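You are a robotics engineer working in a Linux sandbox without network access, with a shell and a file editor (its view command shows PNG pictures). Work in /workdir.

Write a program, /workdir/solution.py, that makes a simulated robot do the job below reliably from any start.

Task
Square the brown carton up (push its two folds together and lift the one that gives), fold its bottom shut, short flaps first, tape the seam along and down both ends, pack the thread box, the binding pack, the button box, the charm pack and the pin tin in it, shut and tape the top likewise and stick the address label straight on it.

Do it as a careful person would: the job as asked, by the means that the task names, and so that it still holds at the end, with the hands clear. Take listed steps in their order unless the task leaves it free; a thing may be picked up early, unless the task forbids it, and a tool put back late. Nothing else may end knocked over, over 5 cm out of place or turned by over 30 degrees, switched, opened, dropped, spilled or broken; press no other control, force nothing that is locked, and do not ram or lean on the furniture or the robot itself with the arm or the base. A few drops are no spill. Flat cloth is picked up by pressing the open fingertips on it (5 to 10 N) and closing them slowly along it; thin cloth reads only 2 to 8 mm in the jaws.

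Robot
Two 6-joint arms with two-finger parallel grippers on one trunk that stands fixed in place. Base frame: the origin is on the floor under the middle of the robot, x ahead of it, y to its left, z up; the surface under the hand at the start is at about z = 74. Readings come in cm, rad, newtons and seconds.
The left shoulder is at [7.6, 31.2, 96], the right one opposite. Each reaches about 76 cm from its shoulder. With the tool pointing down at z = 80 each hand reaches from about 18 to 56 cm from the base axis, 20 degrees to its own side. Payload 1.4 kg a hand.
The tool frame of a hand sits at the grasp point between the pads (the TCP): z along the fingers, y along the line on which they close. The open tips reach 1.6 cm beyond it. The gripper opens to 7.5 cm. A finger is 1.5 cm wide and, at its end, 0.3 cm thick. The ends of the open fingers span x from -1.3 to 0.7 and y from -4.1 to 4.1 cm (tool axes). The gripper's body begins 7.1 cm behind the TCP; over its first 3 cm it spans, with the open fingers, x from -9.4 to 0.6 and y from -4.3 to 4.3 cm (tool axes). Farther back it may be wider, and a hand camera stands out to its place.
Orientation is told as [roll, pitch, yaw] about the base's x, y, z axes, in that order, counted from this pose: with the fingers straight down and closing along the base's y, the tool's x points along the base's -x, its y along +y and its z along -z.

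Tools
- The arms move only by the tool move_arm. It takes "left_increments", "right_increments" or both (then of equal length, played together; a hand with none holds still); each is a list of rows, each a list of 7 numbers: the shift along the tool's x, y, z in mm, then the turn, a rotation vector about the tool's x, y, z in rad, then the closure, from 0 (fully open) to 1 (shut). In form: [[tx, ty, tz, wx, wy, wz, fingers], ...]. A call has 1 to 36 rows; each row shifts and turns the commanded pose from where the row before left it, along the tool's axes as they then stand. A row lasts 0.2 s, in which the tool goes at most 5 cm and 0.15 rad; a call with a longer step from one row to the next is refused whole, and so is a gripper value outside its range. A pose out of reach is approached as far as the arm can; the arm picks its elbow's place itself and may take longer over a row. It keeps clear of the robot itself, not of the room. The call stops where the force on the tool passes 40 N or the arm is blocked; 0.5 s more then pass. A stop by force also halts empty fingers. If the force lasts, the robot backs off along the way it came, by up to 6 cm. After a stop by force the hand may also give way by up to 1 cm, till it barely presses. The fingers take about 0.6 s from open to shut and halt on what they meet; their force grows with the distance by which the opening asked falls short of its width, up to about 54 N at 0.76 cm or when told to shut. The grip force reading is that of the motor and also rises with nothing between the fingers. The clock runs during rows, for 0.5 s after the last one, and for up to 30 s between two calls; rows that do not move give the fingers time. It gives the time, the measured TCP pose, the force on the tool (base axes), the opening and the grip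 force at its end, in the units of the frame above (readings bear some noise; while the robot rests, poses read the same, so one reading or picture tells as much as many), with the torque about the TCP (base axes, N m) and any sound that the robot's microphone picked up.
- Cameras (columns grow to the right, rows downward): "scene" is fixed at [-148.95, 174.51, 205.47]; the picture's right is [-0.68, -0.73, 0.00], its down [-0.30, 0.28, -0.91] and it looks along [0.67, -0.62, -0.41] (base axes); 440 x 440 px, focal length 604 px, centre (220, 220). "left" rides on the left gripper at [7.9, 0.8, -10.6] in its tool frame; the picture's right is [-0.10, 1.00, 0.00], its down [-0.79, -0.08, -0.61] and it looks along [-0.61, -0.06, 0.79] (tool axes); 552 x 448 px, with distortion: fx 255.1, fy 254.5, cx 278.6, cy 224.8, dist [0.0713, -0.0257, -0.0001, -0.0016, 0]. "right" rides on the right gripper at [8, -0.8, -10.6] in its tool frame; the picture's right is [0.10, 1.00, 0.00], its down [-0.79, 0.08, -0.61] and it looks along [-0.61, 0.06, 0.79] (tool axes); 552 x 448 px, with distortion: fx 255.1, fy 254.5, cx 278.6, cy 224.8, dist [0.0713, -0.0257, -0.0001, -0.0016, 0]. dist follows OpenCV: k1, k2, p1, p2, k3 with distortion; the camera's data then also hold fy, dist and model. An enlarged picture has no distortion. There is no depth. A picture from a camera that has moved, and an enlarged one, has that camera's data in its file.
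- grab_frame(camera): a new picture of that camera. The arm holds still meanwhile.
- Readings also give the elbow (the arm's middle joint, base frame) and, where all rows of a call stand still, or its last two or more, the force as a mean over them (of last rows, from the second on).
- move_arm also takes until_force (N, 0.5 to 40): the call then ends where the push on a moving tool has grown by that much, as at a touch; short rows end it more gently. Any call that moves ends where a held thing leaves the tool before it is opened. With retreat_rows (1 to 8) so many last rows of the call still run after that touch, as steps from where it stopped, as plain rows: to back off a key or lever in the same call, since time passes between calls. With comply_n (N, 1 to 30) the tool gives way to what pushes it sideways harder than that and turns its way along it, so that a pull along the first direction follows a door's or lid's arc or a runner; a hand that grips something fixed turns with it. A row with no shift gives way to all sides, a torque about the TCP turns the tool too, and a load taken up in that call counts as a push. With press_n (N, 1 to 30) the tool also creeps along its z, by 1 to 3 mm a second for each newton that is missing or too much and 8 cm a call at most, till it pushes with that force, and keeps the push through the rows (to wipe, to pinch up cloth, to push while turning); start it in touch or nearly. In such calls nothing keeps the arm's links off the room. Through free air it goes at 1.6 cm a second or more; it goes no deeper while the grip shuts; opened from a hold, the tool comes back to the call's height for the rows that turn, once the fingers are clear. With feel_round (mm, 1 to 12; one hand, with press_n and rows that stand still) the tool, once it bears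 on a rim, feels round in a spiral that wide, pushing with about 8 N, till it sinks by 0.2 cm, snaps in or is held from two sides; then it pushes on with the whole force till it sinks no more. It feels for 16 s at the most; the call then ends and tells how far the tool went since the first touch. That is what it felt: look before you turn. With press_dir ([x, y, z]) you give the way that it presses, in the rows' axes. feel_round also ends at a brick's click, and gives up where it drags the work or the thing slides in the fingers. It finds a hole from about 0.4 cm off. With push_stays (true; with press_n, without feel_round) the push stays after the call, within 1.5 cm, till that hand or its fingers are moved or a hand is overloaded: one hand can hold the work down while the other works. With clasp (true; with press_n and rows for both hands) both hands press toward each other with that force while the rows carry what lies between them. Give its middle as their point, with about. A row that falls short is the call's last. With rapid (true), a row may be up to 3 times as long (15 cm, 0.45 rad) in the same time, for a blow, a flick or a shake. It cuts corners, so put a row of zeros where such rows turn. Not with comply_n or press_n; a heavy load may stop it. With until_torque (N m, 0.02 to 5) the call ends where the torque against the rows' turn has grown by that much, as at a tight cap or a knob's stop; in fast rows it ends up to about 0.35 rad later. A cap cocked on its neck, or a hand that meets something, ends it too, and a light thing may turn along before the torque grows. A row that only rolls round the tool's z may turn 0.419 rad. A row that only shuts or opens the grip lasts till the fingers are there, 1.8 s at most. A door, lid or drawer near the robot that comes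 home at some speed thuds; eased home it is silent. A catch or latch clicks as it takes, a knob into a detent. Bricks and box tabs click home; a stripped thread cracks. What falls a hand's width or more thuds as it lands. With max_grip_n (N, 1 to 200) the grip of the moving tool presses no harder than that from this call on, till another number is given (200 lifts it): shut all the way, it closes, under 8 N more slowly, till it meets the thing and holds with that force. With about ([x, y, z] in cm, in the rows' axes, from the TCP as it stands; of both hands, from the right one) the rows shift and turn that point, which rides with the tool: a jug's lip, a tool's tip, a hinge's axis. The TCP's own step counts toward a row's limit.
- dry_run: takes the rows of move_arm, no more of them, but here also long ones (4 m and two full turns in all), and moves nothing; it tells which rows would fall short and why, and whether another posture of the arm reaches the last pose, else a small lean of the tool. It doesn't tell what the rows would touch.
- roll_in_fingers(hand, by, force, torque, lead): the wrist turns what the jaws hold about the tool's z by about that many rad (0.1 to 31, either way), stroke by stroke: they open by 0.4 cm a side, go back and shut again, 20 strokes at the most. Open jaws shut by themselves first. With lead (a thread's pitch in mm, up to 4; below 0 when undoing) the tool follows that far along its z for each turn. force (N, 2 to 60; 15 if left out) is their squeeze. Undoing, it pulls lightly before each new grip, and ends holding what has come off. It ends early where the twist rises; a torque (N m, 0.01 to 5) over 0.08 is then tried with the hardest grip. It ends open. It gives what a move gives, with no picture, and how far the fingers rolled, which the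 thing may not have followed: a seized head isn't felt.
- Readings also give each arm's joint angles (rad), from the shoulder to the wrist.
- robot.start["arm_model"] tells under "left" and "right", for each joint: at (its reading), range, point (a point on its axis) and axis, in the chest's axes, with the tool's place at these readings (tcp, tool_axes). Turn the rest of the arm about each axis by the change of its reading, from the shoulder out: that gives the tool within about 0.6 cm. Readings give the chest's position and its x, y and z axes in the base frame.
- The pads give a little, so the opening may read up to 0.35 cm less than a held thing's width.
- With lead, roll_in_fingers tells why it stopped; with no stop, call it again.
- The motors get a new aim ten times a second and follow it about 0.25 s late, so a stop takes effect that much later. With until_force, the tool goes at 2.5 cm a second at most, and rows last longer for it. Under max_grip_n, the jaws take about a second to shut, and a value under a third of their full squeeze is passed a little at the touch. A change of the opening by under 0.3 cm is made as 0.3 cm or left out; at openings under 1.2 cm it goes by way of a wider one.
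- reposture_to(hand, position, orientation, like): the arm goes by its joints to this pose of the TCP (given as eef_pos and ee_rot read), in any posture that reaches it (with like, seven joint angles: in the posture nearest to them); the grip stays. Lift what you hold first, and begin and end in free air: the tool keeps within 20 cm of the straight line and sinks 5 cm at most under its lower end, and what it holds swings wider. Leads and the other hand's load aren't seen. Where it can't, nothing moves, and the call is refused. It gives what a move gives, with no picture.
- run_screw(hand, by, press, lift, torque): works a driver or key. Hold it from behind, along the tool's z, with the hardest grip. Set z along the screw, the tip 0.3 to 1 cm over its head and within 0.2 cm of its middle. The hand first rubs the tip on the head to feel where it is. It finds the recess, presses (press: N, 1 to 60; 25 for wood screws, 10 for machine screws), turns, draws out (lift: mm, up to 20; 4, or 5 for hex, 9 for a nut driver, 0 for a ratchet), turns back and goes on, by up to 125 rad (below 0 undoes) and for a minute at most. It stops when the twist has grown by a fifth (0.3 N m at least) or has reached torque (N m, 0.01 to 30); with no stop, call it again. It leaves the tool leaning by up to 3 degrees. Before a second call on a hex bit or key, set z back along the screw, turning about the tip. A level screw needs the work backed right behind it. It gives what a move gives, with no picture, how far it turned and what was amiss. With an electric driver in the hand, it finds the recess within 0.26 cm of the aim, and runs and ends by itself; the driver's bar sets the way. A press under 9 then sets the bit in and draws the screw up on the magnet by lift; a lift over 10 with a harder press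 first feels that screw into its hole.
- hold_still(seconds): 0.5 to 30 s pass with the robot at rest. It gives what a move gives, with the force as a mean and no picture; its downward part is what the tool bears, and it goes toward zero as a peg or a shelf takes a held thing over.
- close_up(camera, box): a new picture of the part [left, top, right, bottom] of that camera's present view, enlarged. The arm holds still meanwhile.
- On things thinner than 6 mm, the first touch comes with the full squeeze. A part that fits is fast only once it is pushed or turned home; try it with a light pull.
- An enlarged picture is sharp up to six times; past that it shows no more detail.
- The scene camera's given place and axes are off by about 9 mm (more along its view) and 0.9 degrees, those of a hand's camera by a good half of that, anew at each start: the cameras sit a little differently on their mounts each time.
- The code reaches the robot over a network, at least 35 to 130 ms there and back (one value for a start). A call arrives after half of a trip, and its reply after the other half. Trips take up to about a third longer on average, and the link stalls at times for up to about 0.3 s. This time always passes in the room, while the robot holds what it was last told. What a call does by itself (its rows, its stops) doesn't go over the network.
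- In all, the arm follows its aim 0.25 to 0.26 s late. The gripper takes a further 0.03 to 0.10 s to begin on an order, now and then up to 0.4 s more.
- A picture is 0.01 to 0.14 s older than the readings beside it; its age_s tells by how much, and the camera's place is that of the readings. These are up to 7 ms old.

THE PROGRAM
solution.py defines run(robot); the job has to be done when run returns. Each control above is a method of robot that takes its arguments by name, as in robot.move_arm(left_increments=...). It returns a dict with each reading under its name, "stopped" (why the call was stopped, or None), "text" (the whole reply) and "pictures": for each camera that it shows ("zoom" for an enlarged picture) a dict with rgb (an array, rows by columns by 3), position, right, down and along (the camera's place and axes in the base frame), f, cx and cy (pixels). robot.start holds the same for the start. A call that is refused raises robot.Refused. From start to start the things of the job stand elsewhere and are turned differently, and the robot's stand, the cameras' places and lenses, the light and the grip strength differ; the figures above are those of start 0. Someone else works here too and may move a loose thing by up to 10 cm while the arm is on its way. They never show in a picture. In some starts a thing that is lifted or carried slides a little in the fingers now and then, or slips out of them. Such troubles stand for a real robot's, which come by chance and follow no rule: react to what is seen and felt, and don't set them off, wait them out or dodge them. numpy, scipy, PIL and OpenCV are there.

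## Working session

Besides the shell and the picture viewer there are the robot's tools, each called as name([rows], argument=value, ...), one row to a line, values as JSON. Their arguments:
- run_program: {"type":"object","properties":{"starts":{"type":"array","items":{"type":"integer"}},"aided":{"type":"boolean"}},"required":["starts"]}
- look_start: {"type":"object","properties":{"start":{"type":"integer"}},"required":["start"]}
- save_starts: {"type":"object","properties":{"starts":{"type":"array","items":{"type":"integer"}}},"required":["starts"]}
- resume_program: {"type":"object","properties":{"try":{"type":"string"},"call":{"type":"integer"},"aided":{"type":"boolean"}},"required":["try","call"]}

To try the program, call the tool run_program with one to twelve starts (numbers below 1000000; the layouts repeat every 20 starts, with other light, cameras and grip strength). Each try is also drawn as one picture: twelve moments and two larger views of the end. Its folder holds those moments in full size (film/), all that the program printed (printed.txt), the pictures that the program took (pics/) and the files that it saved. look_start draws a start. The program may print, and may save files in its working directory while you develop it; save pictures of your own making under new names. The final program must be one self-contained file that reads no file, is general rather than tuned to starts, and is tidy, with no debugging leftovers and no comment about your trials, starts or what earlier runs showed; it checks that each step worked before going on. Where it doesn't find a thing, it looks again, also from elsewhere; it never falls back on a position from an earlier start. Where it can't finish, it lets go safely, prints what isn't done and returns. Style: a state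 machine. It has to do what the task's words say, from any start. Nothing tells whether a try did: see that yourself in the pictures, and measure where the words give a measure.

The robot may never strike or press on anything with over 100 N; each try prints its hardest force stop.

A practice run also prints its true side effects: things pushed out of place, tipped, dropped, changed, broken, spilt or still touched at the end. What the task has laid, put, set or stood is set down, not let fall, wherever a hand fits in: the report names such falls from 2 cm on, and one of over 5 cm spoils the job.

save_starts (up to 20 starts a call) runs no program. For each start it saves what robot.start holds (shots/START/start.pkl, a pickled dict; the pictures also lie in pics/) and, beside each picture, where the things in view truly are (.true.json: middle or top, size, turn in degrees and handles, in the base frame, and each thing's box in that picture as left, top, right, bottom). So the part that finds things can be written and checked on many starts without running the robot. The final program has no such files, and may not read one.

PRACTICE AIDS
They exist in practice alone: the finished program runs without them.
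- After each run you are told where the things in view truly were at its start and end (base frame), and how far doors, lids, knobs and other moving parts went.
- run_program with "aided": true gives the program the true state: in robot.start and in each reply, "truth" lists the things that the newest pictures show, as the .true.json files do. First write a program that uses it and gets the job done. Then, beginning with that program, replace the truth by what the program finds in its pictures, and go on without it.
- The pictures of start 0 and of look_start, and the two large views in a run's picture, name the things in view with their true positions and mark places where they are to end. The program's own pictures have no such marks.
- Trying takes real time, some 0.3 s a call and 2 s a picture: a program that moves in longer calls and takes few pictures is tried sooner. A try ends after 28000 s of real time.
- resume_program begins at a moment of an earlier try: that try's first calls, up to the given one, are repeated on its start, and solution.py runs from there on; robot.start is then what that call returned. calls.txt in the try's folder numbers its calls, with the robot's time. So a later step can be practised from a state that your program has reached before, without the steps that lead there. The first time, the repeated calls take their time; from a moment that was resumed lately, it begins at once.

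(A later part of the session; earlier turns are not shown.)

```bash
cd /workdir && cat src/55_sight.py src/60_fold.py
```

```text
# ---------------------------------------------------------------- fitting shapes to pictures

WORK_AREA = ((25, -66), (65, 45))   # corners of the part of the mat where things can lie


@lru_cache(maxsize=None)
def prism(half, sides):
    """A block's faces (normal, distance) and points on its edges, each with the two faces that meet there."""
    angles = np.arange(sides) * 2 * np.pi / sides
    normals = np.vstack([np.c_[np.cos(angles), np.sin(angles), 0 * angles], Z, -Z])
    distances = np.linalg.norm(normals * half, axis=1)
    corners = np.c_[np.cos(angles + np.pi / sides), np.sin(angles + np.pi / sides), 0 * angles]
    corners *= np.array(half) / np.cos(np.pi / sides)
    spacing, up, points, faces = max(0.4, max(half) / 10), half[2] * Z, [], []
    for side, corner in enumerate(corners):
        for start, end, other in ((corner - up, corner + up, (side + 1) % sides),
                                  (corners[side - 1] + up, corner + up, sides),
                                  (corners[side - 1] - up, corner - up, sides + 1)):
            count = int(np.linalg.norm(end - start) / spacing + 0.5)
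            points += [mix(start, end, (index + 0.5) / count) for index in range(count)]
            faces += [(side, other)] * count
    return normals, distances, np.array(points), np.array(faces)


def form(solid):
    return prism(tuple(solid.half), solid.sides)


def outline(blocks):
    return np.vstack([apply(solid.frame, form(solid)[2]) for solid in blocks])


def hidden(eye, points, blocks):
    """Which points lie behind or within a block."""
    covered = np.zeros(len(points), bool)
    for solid in blocks:
        normals, distances = form(solid)[:2]
        back = inverse(solid.frame)
        start = normals @ apply(back, eye) - distances + 0.03
        rates = apply(back, points) @ normals.T - distances + 0.03 - start + 1e-9
        crossings = -start / rates
        enters, leaves = np.where(rates < 0, crossings, 0).max(1), np.where(rates > 0, crossings, 1).min(1)
        covered |= enters < leaves
    return covered


def contour(view, blocks, screens=()):
    """Which points of the outline show as a block's border, their outward normals in the picture,
    and whether they border the whole shape."""
    borders, outward, lengthwise = [], [], []
    for solid in blocks:
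        normals, distances, _, faces = form(solid)
        facing = normals @ apply(inverse(solid.frame), view.eye) > distances
        first, second = normals[faces.T] @ solid.frame[:3, :3].T
        borders.append(facing[faces[:, 0]] != facing[faces[:, 1]])
        outward.append(first + second)
        lengthwise.append(unit(np.cross(first, second)))
    points, outward, lengthwise = outline(blocks), np.vstack(outward), np.vstack(lengthwise)
    shown = np.flatnonzero(np.concatenate(borders) & (view.sample(view.clear, view.project(points)) > 0.99))
    shown = shown[~hidden(view.eye, points[shown], [*blocks, *screens])]
    points = points[shown]
    aside = unit(np.cross(points - view.eye, lengthwise[shown]))
    aside *= np.sign((aside * outward[shown]).sum(1, keepdims=True))
    pixels, beside, ahead = (view.project(points + 0.05 * step) for step in (0, aside, lengthwise[shown]))
    normals = unit((ahead - pixels)[:, ::-1] * (1, -1) + 1e-9)
    normals *= np.sign(((beside - pixels) * normals).sum(1, keepdims=True))
    return shown, normals, ~hidden(view.eye, mix(view.eye, points + 0.3 * aside, 3), blocks)


class Sight:
    """Looks for things of certain colours in a few views."""

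    STEPS = np.linspace(-3, 3, 25)

    def __init__(self, views, colours, screens=()):
        self.views, self.screens = views, screens
        self.shares = [view.share(colours) for view in views]

    def votes(self, points):
        """For each view 1 where a point shows in the colours, -1 where it does not, and 0 where it is out of sight."""
        votes = []
        for view, share in zip(self.views, self.shares):
            pixels = view.project(points)
            votes.append(view.sample(view.clear * (2 * share - 1), pixels))
        return np.array(votes)

    def search(self, blocks, centre, reach, yaws, step, count):
        """Some places (x, y, yaw) where much of a shape shows in the colours and little of the ground round it."""
        skin = []
        for solid in blocks:
            points = form(solid)[2] * (1 - np.minimum(0.5 * step / solid.half, 1))
            chosen = np.random.default_rng(0).integers(len(points), size=40 + 100 // len(blocks) ** 2)
            skin.extend(apply(solid.frame, points[chosen]))
        skin = np.array(skin)
        angles = np.radians(np.arange(0, 360, 6))
        directions = np.c_[np.cos(angles), np.sin(angles), 0 * angles]
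        foot = skin[skin[:, 2] < skin[:, 2].min() + 1.5]
        middle = foot.mean(0)
        spokes = (((foot - middle) @ directions.T).max(0) + 2 * step) / np.maximum(directions @ directions.T, 1e-3)
        ring = middle + directions * spokes.min(1, keepdims=True)
        ring[:, 2] = outline(blocks)[:, 2].min()
        points = np.vstack([skin, ring]) / step
        levels, layer = np.unique(np.round(points[:, 2]), return_inverse=True)
        low, high = np.clip([np.subtract(centre[:2], reach), np.add(centre[:2], reach)], *WORK_AREA)
        size, rim = ((high - low) / step).astype(int) + 1, int(np.linalg.norm(points[:, :2], axis=1).max()) + 2
        ticks = [start + np.arange(-rim, length + rim) * step for start, length in zip(low, size)]
        grid = np.meshgrid(levels * step, *ticks, indexing="ij")
        votes = self.votes(np.stack(grid, -1)[..., [1, 2, 0]])
        filled = votes.sum(0) / (np.abs(votes).sum(0) + 0.5)
        free = np.maximum(-votes.min(0), -filled)
        scores = []
        for yaw in yaws:
            cells = np.round(points @ about(Z, yaw).T).astype(int) + rim
            parts = [(filled if index < len(skin) else free)[level, x:x + size[0], y:y + size[1]]
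                     for index, (level, (x, y, _)) in enumerate(zip(layer, cells))]
            scores.append(sum(parts[:len(skin)]) / len(skin) + 0.3 * sum(parts[len(skin):]) / len(ring))
        scores, places = np.array(scores), []
        for _ in range(count):
            turned, x, y = np.unravel_index(scores.argmax(), scores.shape)
            places.append(np.array([low[0] + x * step, low[1] + y * step, yaws[turned]]))
            scores[max(turned - 2, 0):turned + 3, max(x - 2, 0):x + 3, max(y - 2, 0):y + 3] = -np.inf
        return places

    def filled(self, blocks):
        """How far the inside of a shape shows in the colours, from -1 to 1."""
        points = np.vstack([apply(solid.frame, 0.85 * form(solid)[2]) for solid in blocks])
        votes = self.votes(points) * [~hidden(view.eye, points, self.screens) for view in self.views]
        return votes.sum() / (np.abs(votes).sum() + 0.1 * len(points))

    def edges(self, blocks, scale, only=None):
        """For each view, the edges that lie next to the outer outline or to some chosen points of the outline."""
        points, found = outline(blocks), []
        for view, share in zip(self.views, self.shares):
            shown, normals, outer = contour(view, blocks, self.screens)
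            used = outer if only is None else only[shown]
            if not used.any():
                continue
            shown, normals, outer = shown[used], normals[used], outer[used]
            pixels = view.project(points[shown])
            width = np.maximum(scale * view.focal[0] / np.linalg.norm(points[shown] - view.eye, axis=1), 1.5)
            line = pixels[:, None] + (width[:, None] * self.STEPS)[..., None] * normals[:, None]
            layers = np.dstack([view.tones, share])
            change = view.sample(layers, line + normals[:, None]) - view.sample(layers, line - normals[:, None])
            signal = 1.5 * np.linalg.norm(change[..., :3], axis=2) + outer[:, None] * np.maximum(-change[..., 3], 0)
            signal *= (view.sample(view.clear, line) > 0.99) * np.exp(-self.STEPS ** 2 / 4)
            weights = signal ** 4 + 1e-12
            targets = pixels + (weights @ self.STEPS / weights.sum(1) * width)[:, None] * normals
            found.append((view, shown, normals, targets, 1 - 1 / (1 + (signal.max(1) / 0.3) ** 2), width))
        return found

    def match(self, blocks, scale=0.12, only=None):
        """How many points of the outline show, and the share of them that lie on edges."""
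        strengths = np.concatenate([[], *(edge[4] for edge in self.edges(blocks, scale, only))])
        return len(strengths), strengths.sum() / (len(strengths) + 3)

    def fit(self, shape, values, spread, scales=(0.6, 0.4, 0.3, 0.2, 0.15, 0.1, 0.1), only=None):
        """Changes the values of a shape till its outline lies on the pictures' edges."""
        first, values, spread = np.array(values, float), np.array(values, float), np.array(spread, float)
        for scale in scales:
            nudged = np.array([outline(shape(values + 0.01 * step)) for step in (0 * spread, *np.diag(spread))])
            normal, pull = np.eye(len(values)), (first - values) / spread
            for view, shown, normals, targets, strength, width in self.edges(shape(values), scale, only):
                misses = ((targets - view.project(nudged[:, shown])) * normals).sum(2) / width
                slopes = (misses[0] - misses[1:]) / 0.01
                weighted = slopes * strength / (1 + misses[0] ** 2)
                normal, pull = normal + weighted @ slopes.T, pull + weighted @ misses[0]
            values = values + np.linalg.solve(normal, pull) * spread
        return values


# ---------------------------------------------------------------- finding things

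BROWN = {"card": 1.0, "tape": 1.0, "yellow": 0.7, "wood": 0.5}


@dataclass(eq=False)
class Thing:
    """Something that rests on a level surface: how it looks, and how high its frame lies."""
    name: str
    colours: dict
    shape: list         # the blocks that show in these colours, in its own frame
    level: float
    turns: int          # in how many ways it can be turned without a change

    def blocks(self, frame):
        return [solid._replace(frame=frame @ solid.frame) for solid in self.shape]

    def find(self, views, centre=(0, 0), reach=np.inf, screens=(), ground=0.0):
        """Its frame, or None if the views do not show it clearly."""
        def frame(place):
            return flat_pose(*place[:2], self.level + ground, place[2])

        def blocks(place):
            return self.blocks(frame(place))

        sight, hue = Sight(views, self.colours, screens), Sight(views, dict([*self.colours.items()][:1]), screens)
        radius = np.linalg.norm(outline(self.shape)[:, :2], axis=1).max()
        step = np.clip(radius / 8, 0.5, 1)
        yaws = np.arange(0, 360 / self.turns, np.degrees(1.3 * step / radius))
        places = [sight.fit(blocks, place, (1, 1, 8 if len(yaws) > 2 else 0.01))
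                  for place in sight.search(blocks((0, 0, 0)), centre, reach, yaws, step, 4)]
        places = [place for place in places if hue.filled(blocks(place)) > -0.85]
        if not places:
            return None
        place = max(places, key=lambda place: sight.match(blocks(place))[1] + 0.5 * sight.filled(blocks(place)))
        count, share = sight.match(blocks(place))
        note("   find", self.name, place, count, share, sight.filled(blocks(place)), hue.filled(blocks(place)))
        return frame(place) if count > 30 and share > 0.75 and sight.filled(blocks(place)) > 0.2 else None


def fit_carton(sight, guess, reach, turn_by):
    """The carton that is most like a guess and fits the views, and how well it does."""
    def carton(values):
        return guess.but(place=values[:3], shear=values[3], flaps=values[4:])

    def blocks(values):
        return carton(values).blocks()

    yaws = guess.place[2] + np.arange(-turn_by, turn_by + 1, 4)
    found = sight.search(guess.but(place=(0, 0, 0)).blocks(), guess.place, reach, yaws, 1.0, 2)
    spread = (1.5, 1.5, 6, 0.02 if guess.shear > 80 else 6, *[0.01] * 4)
    fits = [sight.fit(blocks, np.r_[place, guess.shear, guess.flaps], spread, (1.2, 0.9, 0.7, 0.5, 0.35, 0.25, 0.15))
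            for place in (*found, guess.place)]
    values = max(fits, key=lambda values: sight.match(blocks(values))[1])
    free_edge = np.concatenate([np.where(form(solid)[3][:, 0] == 1, index, -1) for index, solid in enumerate(guess.blocks())])
    if not guess.lying and guess.flaps[2] < 80:
        for flap in (2, 3, 0, 1):
            def merit(degrees):
                bent = blocks(np.where(np.arange(8) == 4 + flap, degrees, values))
                count, share = sight.match(bent, 0.2, free_edge == 4 + flap)
                return count * (share - 0.3) + 12 * sight.filled([bent[4 + flap]]) - 0.02 * abs(degrees - guess.flaps[flap])
            values[4 + flap] = max(np.arange(-9, 112, 4), key=merit)
        spread = (*spread[:4], 3, 3, 3, 3)
    values = sight.fit(blocks, values, spread, (0.2, 0.12, 0.1), np.ones(len(free_edge), bool))
    return carton(values), sight.match(blocks(values))


# ---------------------------------------------------------------- handling the carton

FLAT_PLACE = (39.5, -17.0, 90.0)    # x, y and heading where it is squared up,
LYING_PLACE = (39.8, -8.5, 90.0)    # where it lies on its side,
SHORTS_PLACE = (43.4, -9.2, 145.5)  # where the short flaps of its bottom are in reach,
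TAPING_PLACE = (43.9, -8.7, 149.0)  # where the other flaps are folded and taped,
PACKING_PLACE = (42.8, -7.2, 150.0)  # where it is packed
LABEL_PLACE = (42.0, -4.5, 170.0)   # and where it gets its label
CARTON_WEIGHT = 1.3
MAT_FRICTION = 0.4


def lean_axes(frame, along=0.0, across=0.0, yaw=0.0):
    """Fingers down, with the wrist leant toward the frame's x by along and toward its y by across."""
    return frame[:3, :3] @ about(X, -across) @ about(Y, along) @ about(Z, yaw) @ DOWN


def touch(frame, point, axes, force=(0, 0, 0), opening=None):
    """A waypoint with the fingertips at a point of a frame, pushing with a force in its axes."""
    return Way(tool_at(apply(frame, point), axes, FINGERTIP), opening, frame[:3, :3] @ force)


def together(steps):
    return {arm: [step[arm] for step in steps] for arm in steps[0]}


def lift_off(rig, arms, offset=(0, 0, 3)):
    """Ends the hands' push and lifts them."""
    rig.move({arm: [Way(arm.goal), shifted(arm.goal, offset)] for arm in arms}, speed=6)


def drag(rig, carton, place):
    """Slides the carton over the mat under two fingertips; it is flat, or its long flaps are bent inward."""
    spread, aside, top = (10.5, 0.0, TABLE + 1.0) if carton.lying else (7.5, -3.2, carton.frame[2, 3] + LID)
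    press, clear = (9.0, 3.0) if min(carton.flaps) > 80 or carton.lying else (12.0, 7.0)
    others = FURNITURE[1:] + [b for name, blocks in rig.things.items() if name != "carton" for b in blocks]
    rim = outline(carton.but(place=(0, 0, 0)).blocks()[4:])[::3]

    def path(detour):
        """It moves aside by the detour, turns there, and moves back."""
        shift = np.r_[detour, 0]
        corners = [carton.place, mix(carton.place, place, 0.05) + shift, mix(carton.place, place, 0.95) + shift, place]
        return [carton.place] + [mix(a, b, share) for a, b in zip(corners, corners[1:]) for count in
                                 [1 + int((np.hypot(*(b - a)[:2]) + np.radians(abs(b - a)[2]) * spread) / 2.5)]
                                 for share in np.arange(1, count + 1) / count]

    def merit(detour):
        points = np.vstack([apply(flat_pose(*at[:2], 0, at[2]), rim) for at in path(detour)[1:-1]])
        return min(distance_to_blocks(np.c_[points, np.zeros(len(points))], others), 1.5) - 0.05 * np.hypot(*detour)

    def tips(at):
        return {arm: apply(flat_pose(*at[:2], top, at[2]), (arm.side * spread, arm.side * aside, 0)) for arm in rig.arms}

    def hands(at, rise, force, toward=None):
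        ways = {}
        for arm, point in tips(at).items():
            pull = 0 if toward is None else MAT_FRICTION * force * unit(point - tips(toward)[arm] + 1e-6)
            axes = hand_axes(-15 * arm.side, 12, -15 * arm.side)
            ways[arm] = touch(np.eye(4), point + rise * Z, axes, pull - force * Z, 0)
        return ways

    detour = max(product(np.arange(-4.5, 2, 1.5), np.arange(-4.5, 5, 1.5)), key=merit)
    note("drag", detour, merit(detour))
    places = path(detour)
    rig.go(hands(places[0], clear, 0))
    rig.move(together([hands(places[0], clear - 3, 0), hands(places[0], 0, press)]), speed=4)
    rig.insist([hands(at, 0, press, before) for before, at in zip(places, places[1:])], most=3, speed=5, level=True)
    rig.move(together([hands(place, 0, press), hands(place, clear - 3, 0), hands(place, clear, 0)]), speed=5)
    return carton.but(place=place)


def square_up(rig, carton):
    """Pushes the two folds together, lifts the one that gives, and bends it past square so that it stays."""
    left, right = rig.arms
    side = WIDTH - 2 * CARD
    wall = carton.blocks()[2].frame
    frame = flat_pose(*wall[:2, 3], TABLE, carton.place[2] - 90)
    stop, hinge = np.array([0, 11.7, 0.2]), np.array([0, -11.7, 0.4])
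    tip, left_axes = (-0.1, 0, TIP), frame[:3, :3] @ hand_axes(0, 0, -45)

    def at(degrees, force, roll=0, steep=None, bite=1.0, back=0.0):
        fold = hinge + (side - 0.1) * about(X, -degrees) @ -Y
        line = unit(fold - stop)
        press = line if steep is None else about(X, -steep) @ -Y
        axes = frame[:3, :3] @ hand_axes(0, min(0.27 * degrees, -roll, 33), roll)
        point = (-0.1, 0, TIP - bite)
        return {left: Way(tool_at(apply(frame, stop + back * Y), left_axes, tip), 0,
                          frame[:3, :3] @ (line * (1, 1, 0) * force - 2 * Z * (force > 0)), tip),
                right: Way(tool_at(apply(frame, fold + back * press), axes, point), 0,
                           frame[:3, :3] @ (-press * force), point)}

    opened = 90 - carton.shear
    lifting = [(30, 9, 0), (45, 6, -10), (60, 5, -20), (75, 4, -30), (90, 4, -40)]
    if opened < 15:
        start = at(0, 0, bite=0.2, back=1.3)
    else:
        start = at(opened, 0, np.interp(opened, (30, 90), (0, -40)), back=1.5)
    rig.go({arm: Way(shifted(way.tool, 5 * Z), 0) for arm, way in start.items()})
    rig.move(start, speed=8)
    if opened < 15:
        breaking = ((2, 3), (5, 16), (8, 20), (12, 18), (20, 13))
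        rig.move(together([at(degrees, force, bite=0.5) for degrees, force in breaking]), speed=4, spin=10)
    rig.move(together([at(*step) for step in lifting if step[0] > opened] + [at(97, 6, -45, 70)]), speed=6, spin=20)
    rig.move({left: [shifted(left.goal, (0, 5, 6)), shifted(left.goal, (0, 22, 16))]})
    rig.move({right: [at(*step, 80)[right] for step in ((105, 6, -45), (120, 5, -40), (135, 4, -35))]}, speed=6, spin=20)
    rig.wait(6)
    rig.move({right: [at(degrees, force, -40, 80)[right] for degrees, force in ((120, 1), (100, 0), (85, 0))]},
             speed=6, spin=20)
    rig.move({right: shifted(right.goal, (0, -5, 6))})
    return carton.but(place=(*wall[:2, 3], carton.place[2]), shear=0.0)


def stand_up(rig, carton, place):
    """Pinches the upper long flap of the lying carton and stands it on its far end."""
    hand = rig.left
    standing = carton.but(place=place, lying=False)
    offset = inverse(carton.frame) @ carton.blocks()[7].frame
    grip = pose(apply(offset, (0, 2, 0)) + 3 * X, lean_axes(np.eye(4), 55, 0, 180))
    edge = carton.frame @ pose((0, WIDTH / 2, -carton.depth))

    def tipped(degrees):
        return edge @ pose(axes=about(X, degrees)) @ inverse(edge) @ carton.frame

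    def rising(degrees):
        return pose((tipped(degrees) @ grip)[:3, 3], (tipped(22) @ grip)[:3, :3])

    def carrying(share, lift):
        frame = between(tipped(22), standing.frame, share)
        frame[2, 3] = TABLE + carton.depth * abs(frame[2, 2]) + WIDTH / 2 * abs(frame[2, 1]) + lift
        return frame @ grip

    rig.go({hand: Way(rising(0) @ pose((0, 0, -5.5)), 4), rig.right: rest_pose(rig.right)})
    rig.move({hand: rising(0)}, speed=6)
    rig.move({hand: [Way(rising(degrees), opening) for degrees, opening in ((0, 2.4), (8, 1.9), (16, 1.3), (22, 1.2))]},
             speed=6)
    rig.grip({hand: 0})
    note("flap", hand.opening)
    hand.load = (CARTON_WEIGHT, apply(inverse(grip), (0, 0, 0)))
    rig.move({hand: [carrying(0, 1.5)] + [carrying(share, 2) for share in (0.25, 0.5, 0.75, 1)]}, speed=8, spin=22, rest=2)
    rig.move({hand: carrying(1, 0)}, speed=3)
    hand.load = None
    rig.grip({hand: 3.5})
    back = carrying(1, 0) @ pose((0, 0, -5.5))
    rig.move({hand: [back, shifted(back @ pose((0, 0, -1)), 4 * Z)]})
    return standing


def shift(rig, carton, place):
    """Pinches a long flap of the standing carton and slides it to another place."""
    moved = carton.but(place=place)
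    motion = moved.frame @ inverse(carton.frame)
    back = pose((0, 0, -5.5))

    def room(option):
        arm, tool = option
        tools = tool, tool @ back, motion @ tool, motion @ tool @ back
        reach = min(arm.solve(at)[1] for at in tools)
        return min(10 * reach, *(rig.clearance(arm, at, 3.5, skip=("carton",), alone=True) for at in tools), 3)

    grips = [(arm, flap @ pose((np.sign(lean) * 2, 2, 0), lean_axes(pose(axes=about(X, -90)), lean, 0, yaw)))
             for arm in rig.arms for flap, _, _ in carton.blocks()[7:5:-1] for lean in (35, -35, 50, -50, 15, -15)
             for yaw in (0, 180)]
    hand, tool = max(grips, key=room)
    note("shift", hand.name, room((hand, tool)), tool[:3, 3], tool[:3, 2])
    rig.go({hand: Way(tool @ back, 3.5), rig.other(hand): rest_pose(rig.other(hand))})
    rig.move({hand: tool}, speed=6)
    rig.grip({hand: 0}, max_grip_n=200)
    rig.insist([{hand: Way(motion @ tool)}], most=3, within=0.3, level=True, speed=4, spin=12)
    rig.grip({hand: 3.5})
    rig.move({hand: motion @ tool @ back})
    return moved


def clasp(rig, frame, force, across, clear=0.0, along=(30, 22)):
    """Waypoints with the two hands' tips against the end walls, at the origin of a frame."""
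    return {arm: touch(frame, (arm.side * (LENGTH / 2 + clear), 0, 0), lean_axes(frame, lean * arm.side, tilt, -90),
                       (-arm.side * force, 0, 0), 0) for arm, lean, tilt in zip(rig.arms, along, across)}


def lay_over(rig, carton):
    """Lifts the carton off its open flaps by its end walls, lets it swing, and lays it on its side."""
    radius, foot, force = WIDTH / 2 + 5, 13.9, 8.0
    start = carton.frame @ pose((0, 5, 0.8))
    end = flat_pose(41.5, -8.5, TABLE + radius, 90)

    def rolled(degrees):
        cos, sin = np.cos(np.radians(degrees)), np.sin(np.radians(degrees))
        return end @ pose((0, radius * sin + foot * (1 - cos), radius * (cos - 1) + foot * sin + 0.2))

    high = rolled(22)
    high[2, 3] = TABLE + 20.5
    midway = between(start, high, 0.5)
    midway[2, 3] = TABLE + 20.3

    def lead(steps, **options):
        rig.move(together([clasp(rig, *step) for step in steps]), **options)

    rig.go(clasp(rig, start, 0, (30, 42), 2.5))
    lead([(start, 0, (30, 42)), (start, force, (30, 42))], speed=5)
    lead([(shifted(start, 3 * Z), force, (30, 42)), (midway, force, (25, 30))], speed=7, spin=20, rest=2)
    lead([(high, force, (10, 10)), (high, force, (-12, -12))], speed=7, spin=20, rest=2)
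    lead([(rolled(25), force, (-12, -12)), (rolled(12), force, (-12, -12)), (rolled(0), 0.8 * force, (-10, -10))], speed=4)
    lead([(end, 0, (-10, -10)), (end, 0, (-5, -5), 2.5)], speed=4)
    return Carton(LYING_PLACE, True, under=SHUT)


# ---------------------------------------------------------------- folding flaps

SHORT_STAGES = (0, 55, 92, 142)    # degrees of a short flap, for which the next three hold
SHORT_LEVER, SHORT_OFFSET = (6.5, 6.3, 5.3, 4.1), (3.0, 3.2, 3.8, 4.7)
SHORT_LEAN = {"left": ((38, -5, -91), (21, -1, -92), (16, -1, -93), (15, -2, -92)),
              "right": ((-10, 25, -55), (-10, 17, -87), (-4, 3, -86), (0, -2, -89))}
LONG_STEPS = ((0, 6.8), (8, 6.8), (18, 6.8), (30, 6.8), (45, 6.7), (60, 6.6), (75, 6.3), (91, 5.9))  # degrees, lever
LONG_LEAN = {"left": ((26, -40, 148), (24, 2, 148)), "right": ((2, 32, -162), (0, 5, -162))}
STOP_LEAN = {"left": (22, -35, 148), "right": (10, 44, 155)}


def flap_point(outward, degrees, lever, off):
    """A point on the outer face of a flap, or so far off it."""
    hinge, half = (SHORT_HINGE, (LENGTH - CARD) / 2) if outward[0] else (LONG_HINGE, (WIDTH - CARD) / 2)
    cos, sin = np.cos(np.radians(degrees)), np.sin(np.radians(degrees))
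    return outward * (half - lever * sin + off * cos) + Z * (hinge + lever * cos + off * sin)


def flap_force(outward, degrees, lever):
    """The push that bends a flap's crease."""
    moment = (28.0 if outward[0] else 42.0) * min(1, degrees / 15 + 0.1)
    return -(outward * np.cos(np.radians(degrees)) + Z * np.sin(np.radians(degrees))) * moment / lever


def fold_short_flaps(rig, carton):
    """Bends both short flaps at once, far past level, so that they spring back to level only."""
    def at(degrees, off=0.4, share=1.0):
        ways = {}
        for arm in rig.arms:
            outward = arm.side * X
            lever, offset, *lean = (np.interp(degrees, SHORT_STAGES, column) for column in
                                    (SHORT_LEVER, SHORT_OFFSET, *zip(*SHORT_LEAN[arm.name])))
            ways[arm] = touch(carton.frame, flap_point(outward, degrees, lever, off) + offset * Y,
                              lean_axes(carton.frame, *lean), share * flap_force(outward, degrees, lever), 0)
        return ways

    rig.go(at(0, 2.5, 0))
    for stretch in ((0, 10, 22), (45, 68), (88, 105), (125, 144, 144)):
        rig.insist([at(degrees) for degrees in stretch], most=3, tries=1, speed=6)
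    rig.wait(6)
    rig.move(together([at(115, share=0.4), at(88, share=0), at(80, 3, 0)]), speed=8)
    return carton.but(shear=0.0, flaps=(85, 85, *carton.flaps[2:]))


def fold_long_flap(rig, carton, mover):
    """Bends the long flap on one hand's side down once, while the other hand keeps the carton from sliding."""
    frame, stopper, outward = carton.frame, rig.other(mover), -mover.side * Y
    own, facing = (3, 2) if mover is rig.left else (2, 3)
    stop_height = LONG_HINGE + 3.5 if carton.flaps[facing] < 15 else 4.2

    def pushing(degrees, lever, off=0.4, share=1.0):
        force = share * flap_force(outward, degrees, lever)
        cos, sin = np.cos(np.radians(degrees)), np.sin(np.radians(degrees))
        rubbing = -0.3 * np.linalg.norm(force) * cos * (Z * cos - outward * sin)
        return touch(frame, flap_point(outward, degrees, lever, off),
                     lean_axes(frame, *mix(*LONG_LEAN[mover.name], degrees / 90)), force + rubbing, 0)

    def stopping(off, force):
        return touch(frame, -outward * (WIDTH / 2 + 0.25 + off) + stop_height * Z,
                     lean_axes(frame, *STOP_LEAN[stopper.name]), force * (outward - 0.2 * Z), 0)

    rig.go({mover: pushing(0, 6.8, 2, 0), stopper: stopping(2, 0)})
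    rig.insist([{mover: pushing(*step), stopper: stopping(0, -0.85 * flap_force(outward, *step) @ outward)}
                for step in LONG_STEPS], speed=6)
    rig.wait(3)
    rig.move({stopper: stopping(2, 0), mover: [pushing(70, 6, share=0.3), pushing(50, 6, share=0), pushing(45, 6, 3, 0)]},
             speed=8)
    flaps = carton.flaps.copy()
    flaps[own] = 50
    return carton.but(flaps=flaps)
```

```bash
cd /workdir && cat src/62_gun.py src/66_label.py
```

```text
# ---------------------------------------------------------------- the tape gun

# Its frame lies in its middle, with x toward the roller and z up while it lies on its side.
ROLLER, ROLLER_RADIUS = np.array([14.15, -5.05, 0.0]), 1.2
BLADE = np.array([13.0, -2.6, 0.0])
GUN_LEVEL = TABLE + 2.9
GUN_WEIGHT, GUN_BALANCE = 4.3, np.array([2.5, 0.5, 0.0])
HANDLE_WIDTH = 2.2
FOREHAND = pose((-5.6, -1.75, -0.2), hand_axes(0, 25, 0))     # the grip that reaches it where it is kept
BACKHAND = pose((-5.0, -1.75, -0.7), hand_axes(180, -6, 0))   # the grip that can tape
GUN_PARK = flat_pose(38, -55, GUN_LEVEL, 40)                  # where both grips reach it
GUN_SPHERES = np.vstack(
    [beads((-14.3, -1.75, z), (-3, -1.75, z), 1.2, 6) for z in (-0.7, 0.7)]
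    + [[(3.6 + 4.4 * np.cos(a), 0.9 + 4.4 * np.sin(a), z, 1.0) for a in np.arange(0, 6.28, 0.63)] for z in (-1.9, 1.9)]
    + [beads((-4, -2.7, -2.6), (11, -4.6, -2.6), 0.3, 6), beads(ROLLER - 1.7 * Z, ROLLER + 1.7 * Z, ROLLER_RADIUS, 3)])
GUN = Thing("tape gun", {"red": 1.0, "tape": 1.0}, [block(np.eye(4), (12.8, 1.85, 3), (-8.8, -1.75, 0)),
                                                   block(np.eye(4), (10.6, 10.6, 4.7), (3.6, 0.95, 0.2), 24)], GUN_LEVEL, 1)


def gun_blocks(frame):
    return [block(frame, (13, HANDLE_WIDTH, 3.8), (-8.9, -1.75, 0)), block(frame, (10.7, 10.7, 5.8), (3.6, 0.9, 0)),
            block(frame, (7, 5, 5.8), (12, -3.8, 0))]


def gun_over(carton, along, height, tilt):
    """The gun's pose with its roller in the plane of the seam and its handle raised by tilt degrees."""
    axes = about(Y, -tilt) @ np.array([-X, Z, Y]).T
    return carton @ tool_at((along, 0, height), axes, ROLLER)


def take_gun(rig, frame, grip):
    hand, tool = rig.right, frame @ grip
    rig.go({hand: Way(tool @ pose((0, 0, -6)), 4.5)})
    rig.move({hand: tool}, speed=8)
    rig.grip({hand: 0}, max_grip_n=200)
    note("gun", hand.opening)
    if abs(hand.opening - HANDLE_WIDTH) > 0.5:
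        raise Trouble("the hand missed the gun's handle")
    del rig.things[GUN.name]
    hand.hold(GUN.name, carried(inverse(grip), GUN_SPHERES), (GUN_WEIGHT, apply(inverse(grip), GUN_BALANCE)))
    rig.move({hand: shifted(tool, 5 * Z)}, speed=6)


def lay_gun(rig, frame, grip):
    hand, tool = rig.right, frame @ grip
    rig.go({hand: shifted(tool, 4 * Z)}, speed=18)
    rig.move({hand: shifted(tool, 0.1 * Z)}, speed=4)
    hand.hold(None)
    rig.move({hand: tool})
    rig.grip({hand: 4.5})
    rig.things[GUN.name] = gun_blocks(frame)
    rig.move({hand: tool @ pose((0, 0, -6))})


class Taping:
    """One strip of tape: up the far wall, along the seam, and down the near wall."""

    END, TOP = LENGTH / 2 + ROLLER_RADIUS, LID + ROLLER_RADIUS   # the roller's middle on a wall and on the flaps
    LEG = 5.5

    def __init__(self, rig, carton):
        self.rig, self.frame = rig, carton.frame
        self.extra = np.zeros(3)       # push that makes up for the drag, in the carton's axes
        self.paid_out = 0
        self.rise = 0.0                # by how much the roller lies higher than the arm's readings tell

    def way(self, along, height, tilt, push=(0, 0, 0)):
        return Way(gun_over(self.frame, along, height - self.rise, tilt) @ BACKHAND, None, self.frame[:3, :3] @ push,
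                   apply(inverse(BACKHAND), ROLLER))

    def roll(self, steps, normal=(0, 0, 0), force=0.0):
        """Leads the roller through steps while it presses along a normal; it never rolls back."""
        hand, axes, normal = self.rig.right, self.frame[:3, :3], np.asarray(normal, float)
        for step in steps:
            way = self.way(*step)
            ahead = unit(apply(way.tool, way.point) - apply(hand.goal, way.point) + 1e-9) @ axes
            for _ in range(3):
                reply = self.rig.move({hand: self.way(*step, normal * force + self.extra)}, speed=4, spin=20)
                self.paid_out += heard(reply, "rip")
                miss = hand.miss() @ axes
                miss -= normal * (normal @ miss)
                behind = miss @ ahead
                self.extra = self.extra + 0.7 * hand.effort(axes @ (miss - 0.5 * ahead * min(behind, 0))) @ axes
                self.extra /= max(1, np.linalg.norm(self.extra) / 6)
                note("roll", step, apply(inverse(self.frame) @ hand.now(), way.point), self.extra, hand.opening, np.degrees(np.arcsin(-(hand.now() @ inverse(BACKHAND))[2, 0])))
                if np.linalg.norm(miss) > 3:
                    raise Trouble("the roller has left its way")
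                if behind < 0.5:
                    break

    def shut_flaps(self):
        """The left hand's open fingers press both long flaps down."""
        hand, axes = self.rig.left, lean_axes(self.frame, 30, 0, 180)
        self.rig.go({hand: touch(self.frame, (6, 0, LID + 8), axes, opening=JAW)})
        steps = ((4, 0, JAW), (3, 8, 7), (1.5, 14, 6), (0.3, 20, 5))
        self.rig.move({hand: [touch(self.frame, (6, 0, LID + rise), axes, -force * Z, opening)
                              for rise, force, opening in steps]}, speed=4, rest=1)
        note("shut", hand.miss())
        if hand.miss()[2] < -0.8:
            raise Trouble("the long flaps do not go down")

    def steady(self, point, lean):
        """One fingertip holds the carton; more force than this would drive it into the card."""
        hand, axes = self.rig.left, lean_axes(self.frame, *lean)
        lift_off(self.rig, [hand], self.frame[:3, :3] @ (1.5, -2, 3))
        self.rig.go({hand: touch(self.frame, (*point, LID + 3), axes, opening=0)})
        self.rig.move({hand: [touch(self.frame, (*point, LID + 0.4), axes, -force * Z) for force in (0, 13)]}, speed=4)

    def far_half(self):
        hand, end, top = self.rig.right, self.END, self.TOP
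        start = (-end, LID - self.LEG, 96)
        self.rig.go({hand: self.way(-end - 2.5, *start[1:])}, speed=15)
        self.rig.move({hand: [self.way(*start), self.way(*start, 7 * X + 0.7 * Z)]}, speed=3, rest=3)
        self.extra = 1.5 * Z
        self.roll([(-end, LID - depth, 96) for depth in (4.0, 2.5, 1.2)], X, 7)
        self.roll([(-end, LID - 0.9, 96)], X, 1)
        self.extra /= 2
        self.roll([(-end, top, 95), (-9.8, top, 92)])
        self.extra[2] = 0
        self.roll([(-9, top, 90), (-7, top, 88), (-4.5, top, 84)], -Z, 11)

    def near_half(self):
        end, top = self.END, self.TOP
        self.steady((1.8, -6.3), (16, -47, 173))
        self.extra = 1.3 * X
        self.roll([(-1.5, top, 76), (1.5, top, 68), (4.5, top, 59), (7.5, top, 51), (10, top, 45)], -Z, 9)
        self.steady((-2.5, -2.2), (22, -46, 179))
        self.extra /= 2
        self.roll([(10.6, top, 45)], -Z, 1)
        self.rise = np.clip(self.rig.right.miss()[2] - CARD / 2, 0, 0.8)
        self.roll([(end + 0.6, top - 0.2, 43), (end + 0.7, LID - 0.6, 41), (end + 0.6, LID - 2.3, 40)])
        self.extra = -1.5 * Z
        self.roll([(end, LID - 2.5, 40)], -X, 3)
        self.roll([(end, LID - depth, 40) for depth in (3.2, 4.4, self.LEG)], -X, 6)

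    def cut(self):
        """Tips the gun till its blade bites, and backs off."""
        hand = self.rig.right
        for tilt in range(47, 73, 5):
            reach = max(ROLLER_RADIUS, -apply(gun_over(np.eye(4), 0, 0, tilt), BLADE)[0])
            way = self.way(LENGTH / 2 + reach, LID - self.LEG, tilt, self.extra - 6 * X)
            if heard(self.rig.move({hand: way}, speed=3, spin=15), "snap"):
                break
        note("cut", tilt)
        reply = self.rig.move({hand: self.way(self.END + 4, LID - 5, 58)}, speed=3)
        if heard(reply, "rip"):
            raise Trouble("the tape is not cut")
        lift_off(self.rig, [self.rig.left], (0, 2, 3))


# ---------------------------------------------------------------- the label

# Its frame lies in its middle, with x pointing away from the end that overhangs the feeder.
LABEL_LENGTH = 11.4
LABEL = Thing("address label", {"white": 1.0}, [block(np.eye(4), (11.6, 7.7, 0.02))], TABLE + 7.5, 2)
LABEL_PINCH = -4.3
LABEL_ON_CARTON = flat_pose(0, 3.9, LONG_HINGE + CARD / 2, 180)   # beside the seam


def feeder_blocks(frame):
    return [block(frame, (11.8, 12, 7.5), (2.6, 0, -3.8))]


def pinch(frame, swing, along=LABEL_PINCH, rise=0.0, back=0.0):
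    """The tool's pose with one finger under the label and one over it; the arm is swung aside by so many degrees."""
    axes = about(Z, swing) @ about(Y, 22) @ np.array([-Y, -Z, X]).T
    return frame @ tool_at((along, 0, rise) - back * about(Z, swing) @ X, axes, FINGERTIP)


def take_label(rig, frame):
    """Pinches the label's free end and peels it off; returns the swing of the grip."""
    hand = rig.right

    def room(swing):
        return min(min(rig.clearance(hand, pinch(frame, swing, back=back), 3, skip=(LABEL.name,)), 2.0) for back in (0, 4))

    swing = max((0, 6, -6, 12, -12, 18), key=room)
    rig.go({hand: Way(pinch(frame, swing, back=4.2), 3)})
    rig.move({hand: pinch(frame, swing)}, speed=4, rest=1)
    rig.grip({hand: 0})
    rig.move({hand: [pinch(frame, swing, rise=9), pinch(frame, swing, rise=12, back=1.5)]}, speed=4)
    note("label", swing, hand.opening)
    hand.hold("label", np.vstack([beads((x, 0, 2), (x, 2.5, 11.5), 1, 5) for x in (-3.3, -0.3, 2.7)]))
    return swing


def on_label(frame, x, y, rise, force=0.0):
    return touch(frame, (x, y, rise), frame[:3, :3] @ hand_axes(80, -13, -18), -force * Z, 0)


def lay_label(rig, frame, swing):
    """Sets the label's far end down first, and lets go of the near end while the left hand holds it."""
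    left, right = rig.arms
    free = LABEL_LENGTH / 2 - LABEL_PINCH + 0.25

    def held(degrees):
        return pinch(frame, swing, LABEL_LENGTH / 2 - free * np.cos(np.radians(degrees)), free * np.sin(np.radians(degrees)))

    rig.go({right: shifted(held(35), 4 * Z)}, speed=12)
    for degrees in (35, 25, 12, 3.5):
        rig.move({right: held(degrees)}, speed=3, rest=1)
    right.hold(None)
    rig.go({left: on_label(frame, 2, 0, 3)})
    rig.move({left: [on_label(frame, 2, 0, 0.3), on_label(frame, 2, 0, 0.3, 10)]}, speed=4)
    rig.move({right: Way(held(4), 1.2)}, rest=2)
    rig.move({right: [pinch(frame, swing, rise=1, back=1), pinch(frame, swing, rise=1, back=5)]}, speed=3)
    rig.move({right: pinch(frame, swing, rise=5, back=8)})
    lift_off(rig, [left])
    rig.go({arm: rest_pose(arm) for arm in rig.arms})


def press_label(rig, frame):
    """Dabs the label down all over; rubbing it would drag the carton along."""
    spots = [(x, y * (-1) ** row) for row, x in enumerate(np.linspace(4.7, -4.7, 6)) for y in (-2.5, 0, 2.5)]
    rig.go({rig.left: on_label(frame, *spots[0], 3)})
    rig.move({rig.left: [on_label(frame, *spot, rise, force) for spot in spots
                         for rise, force in ((1.3, 0), (0.3, 8), (0.3, 8), (1.3, 0))]}, speed=6)
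    lift_off(rig, [rig.left])
```

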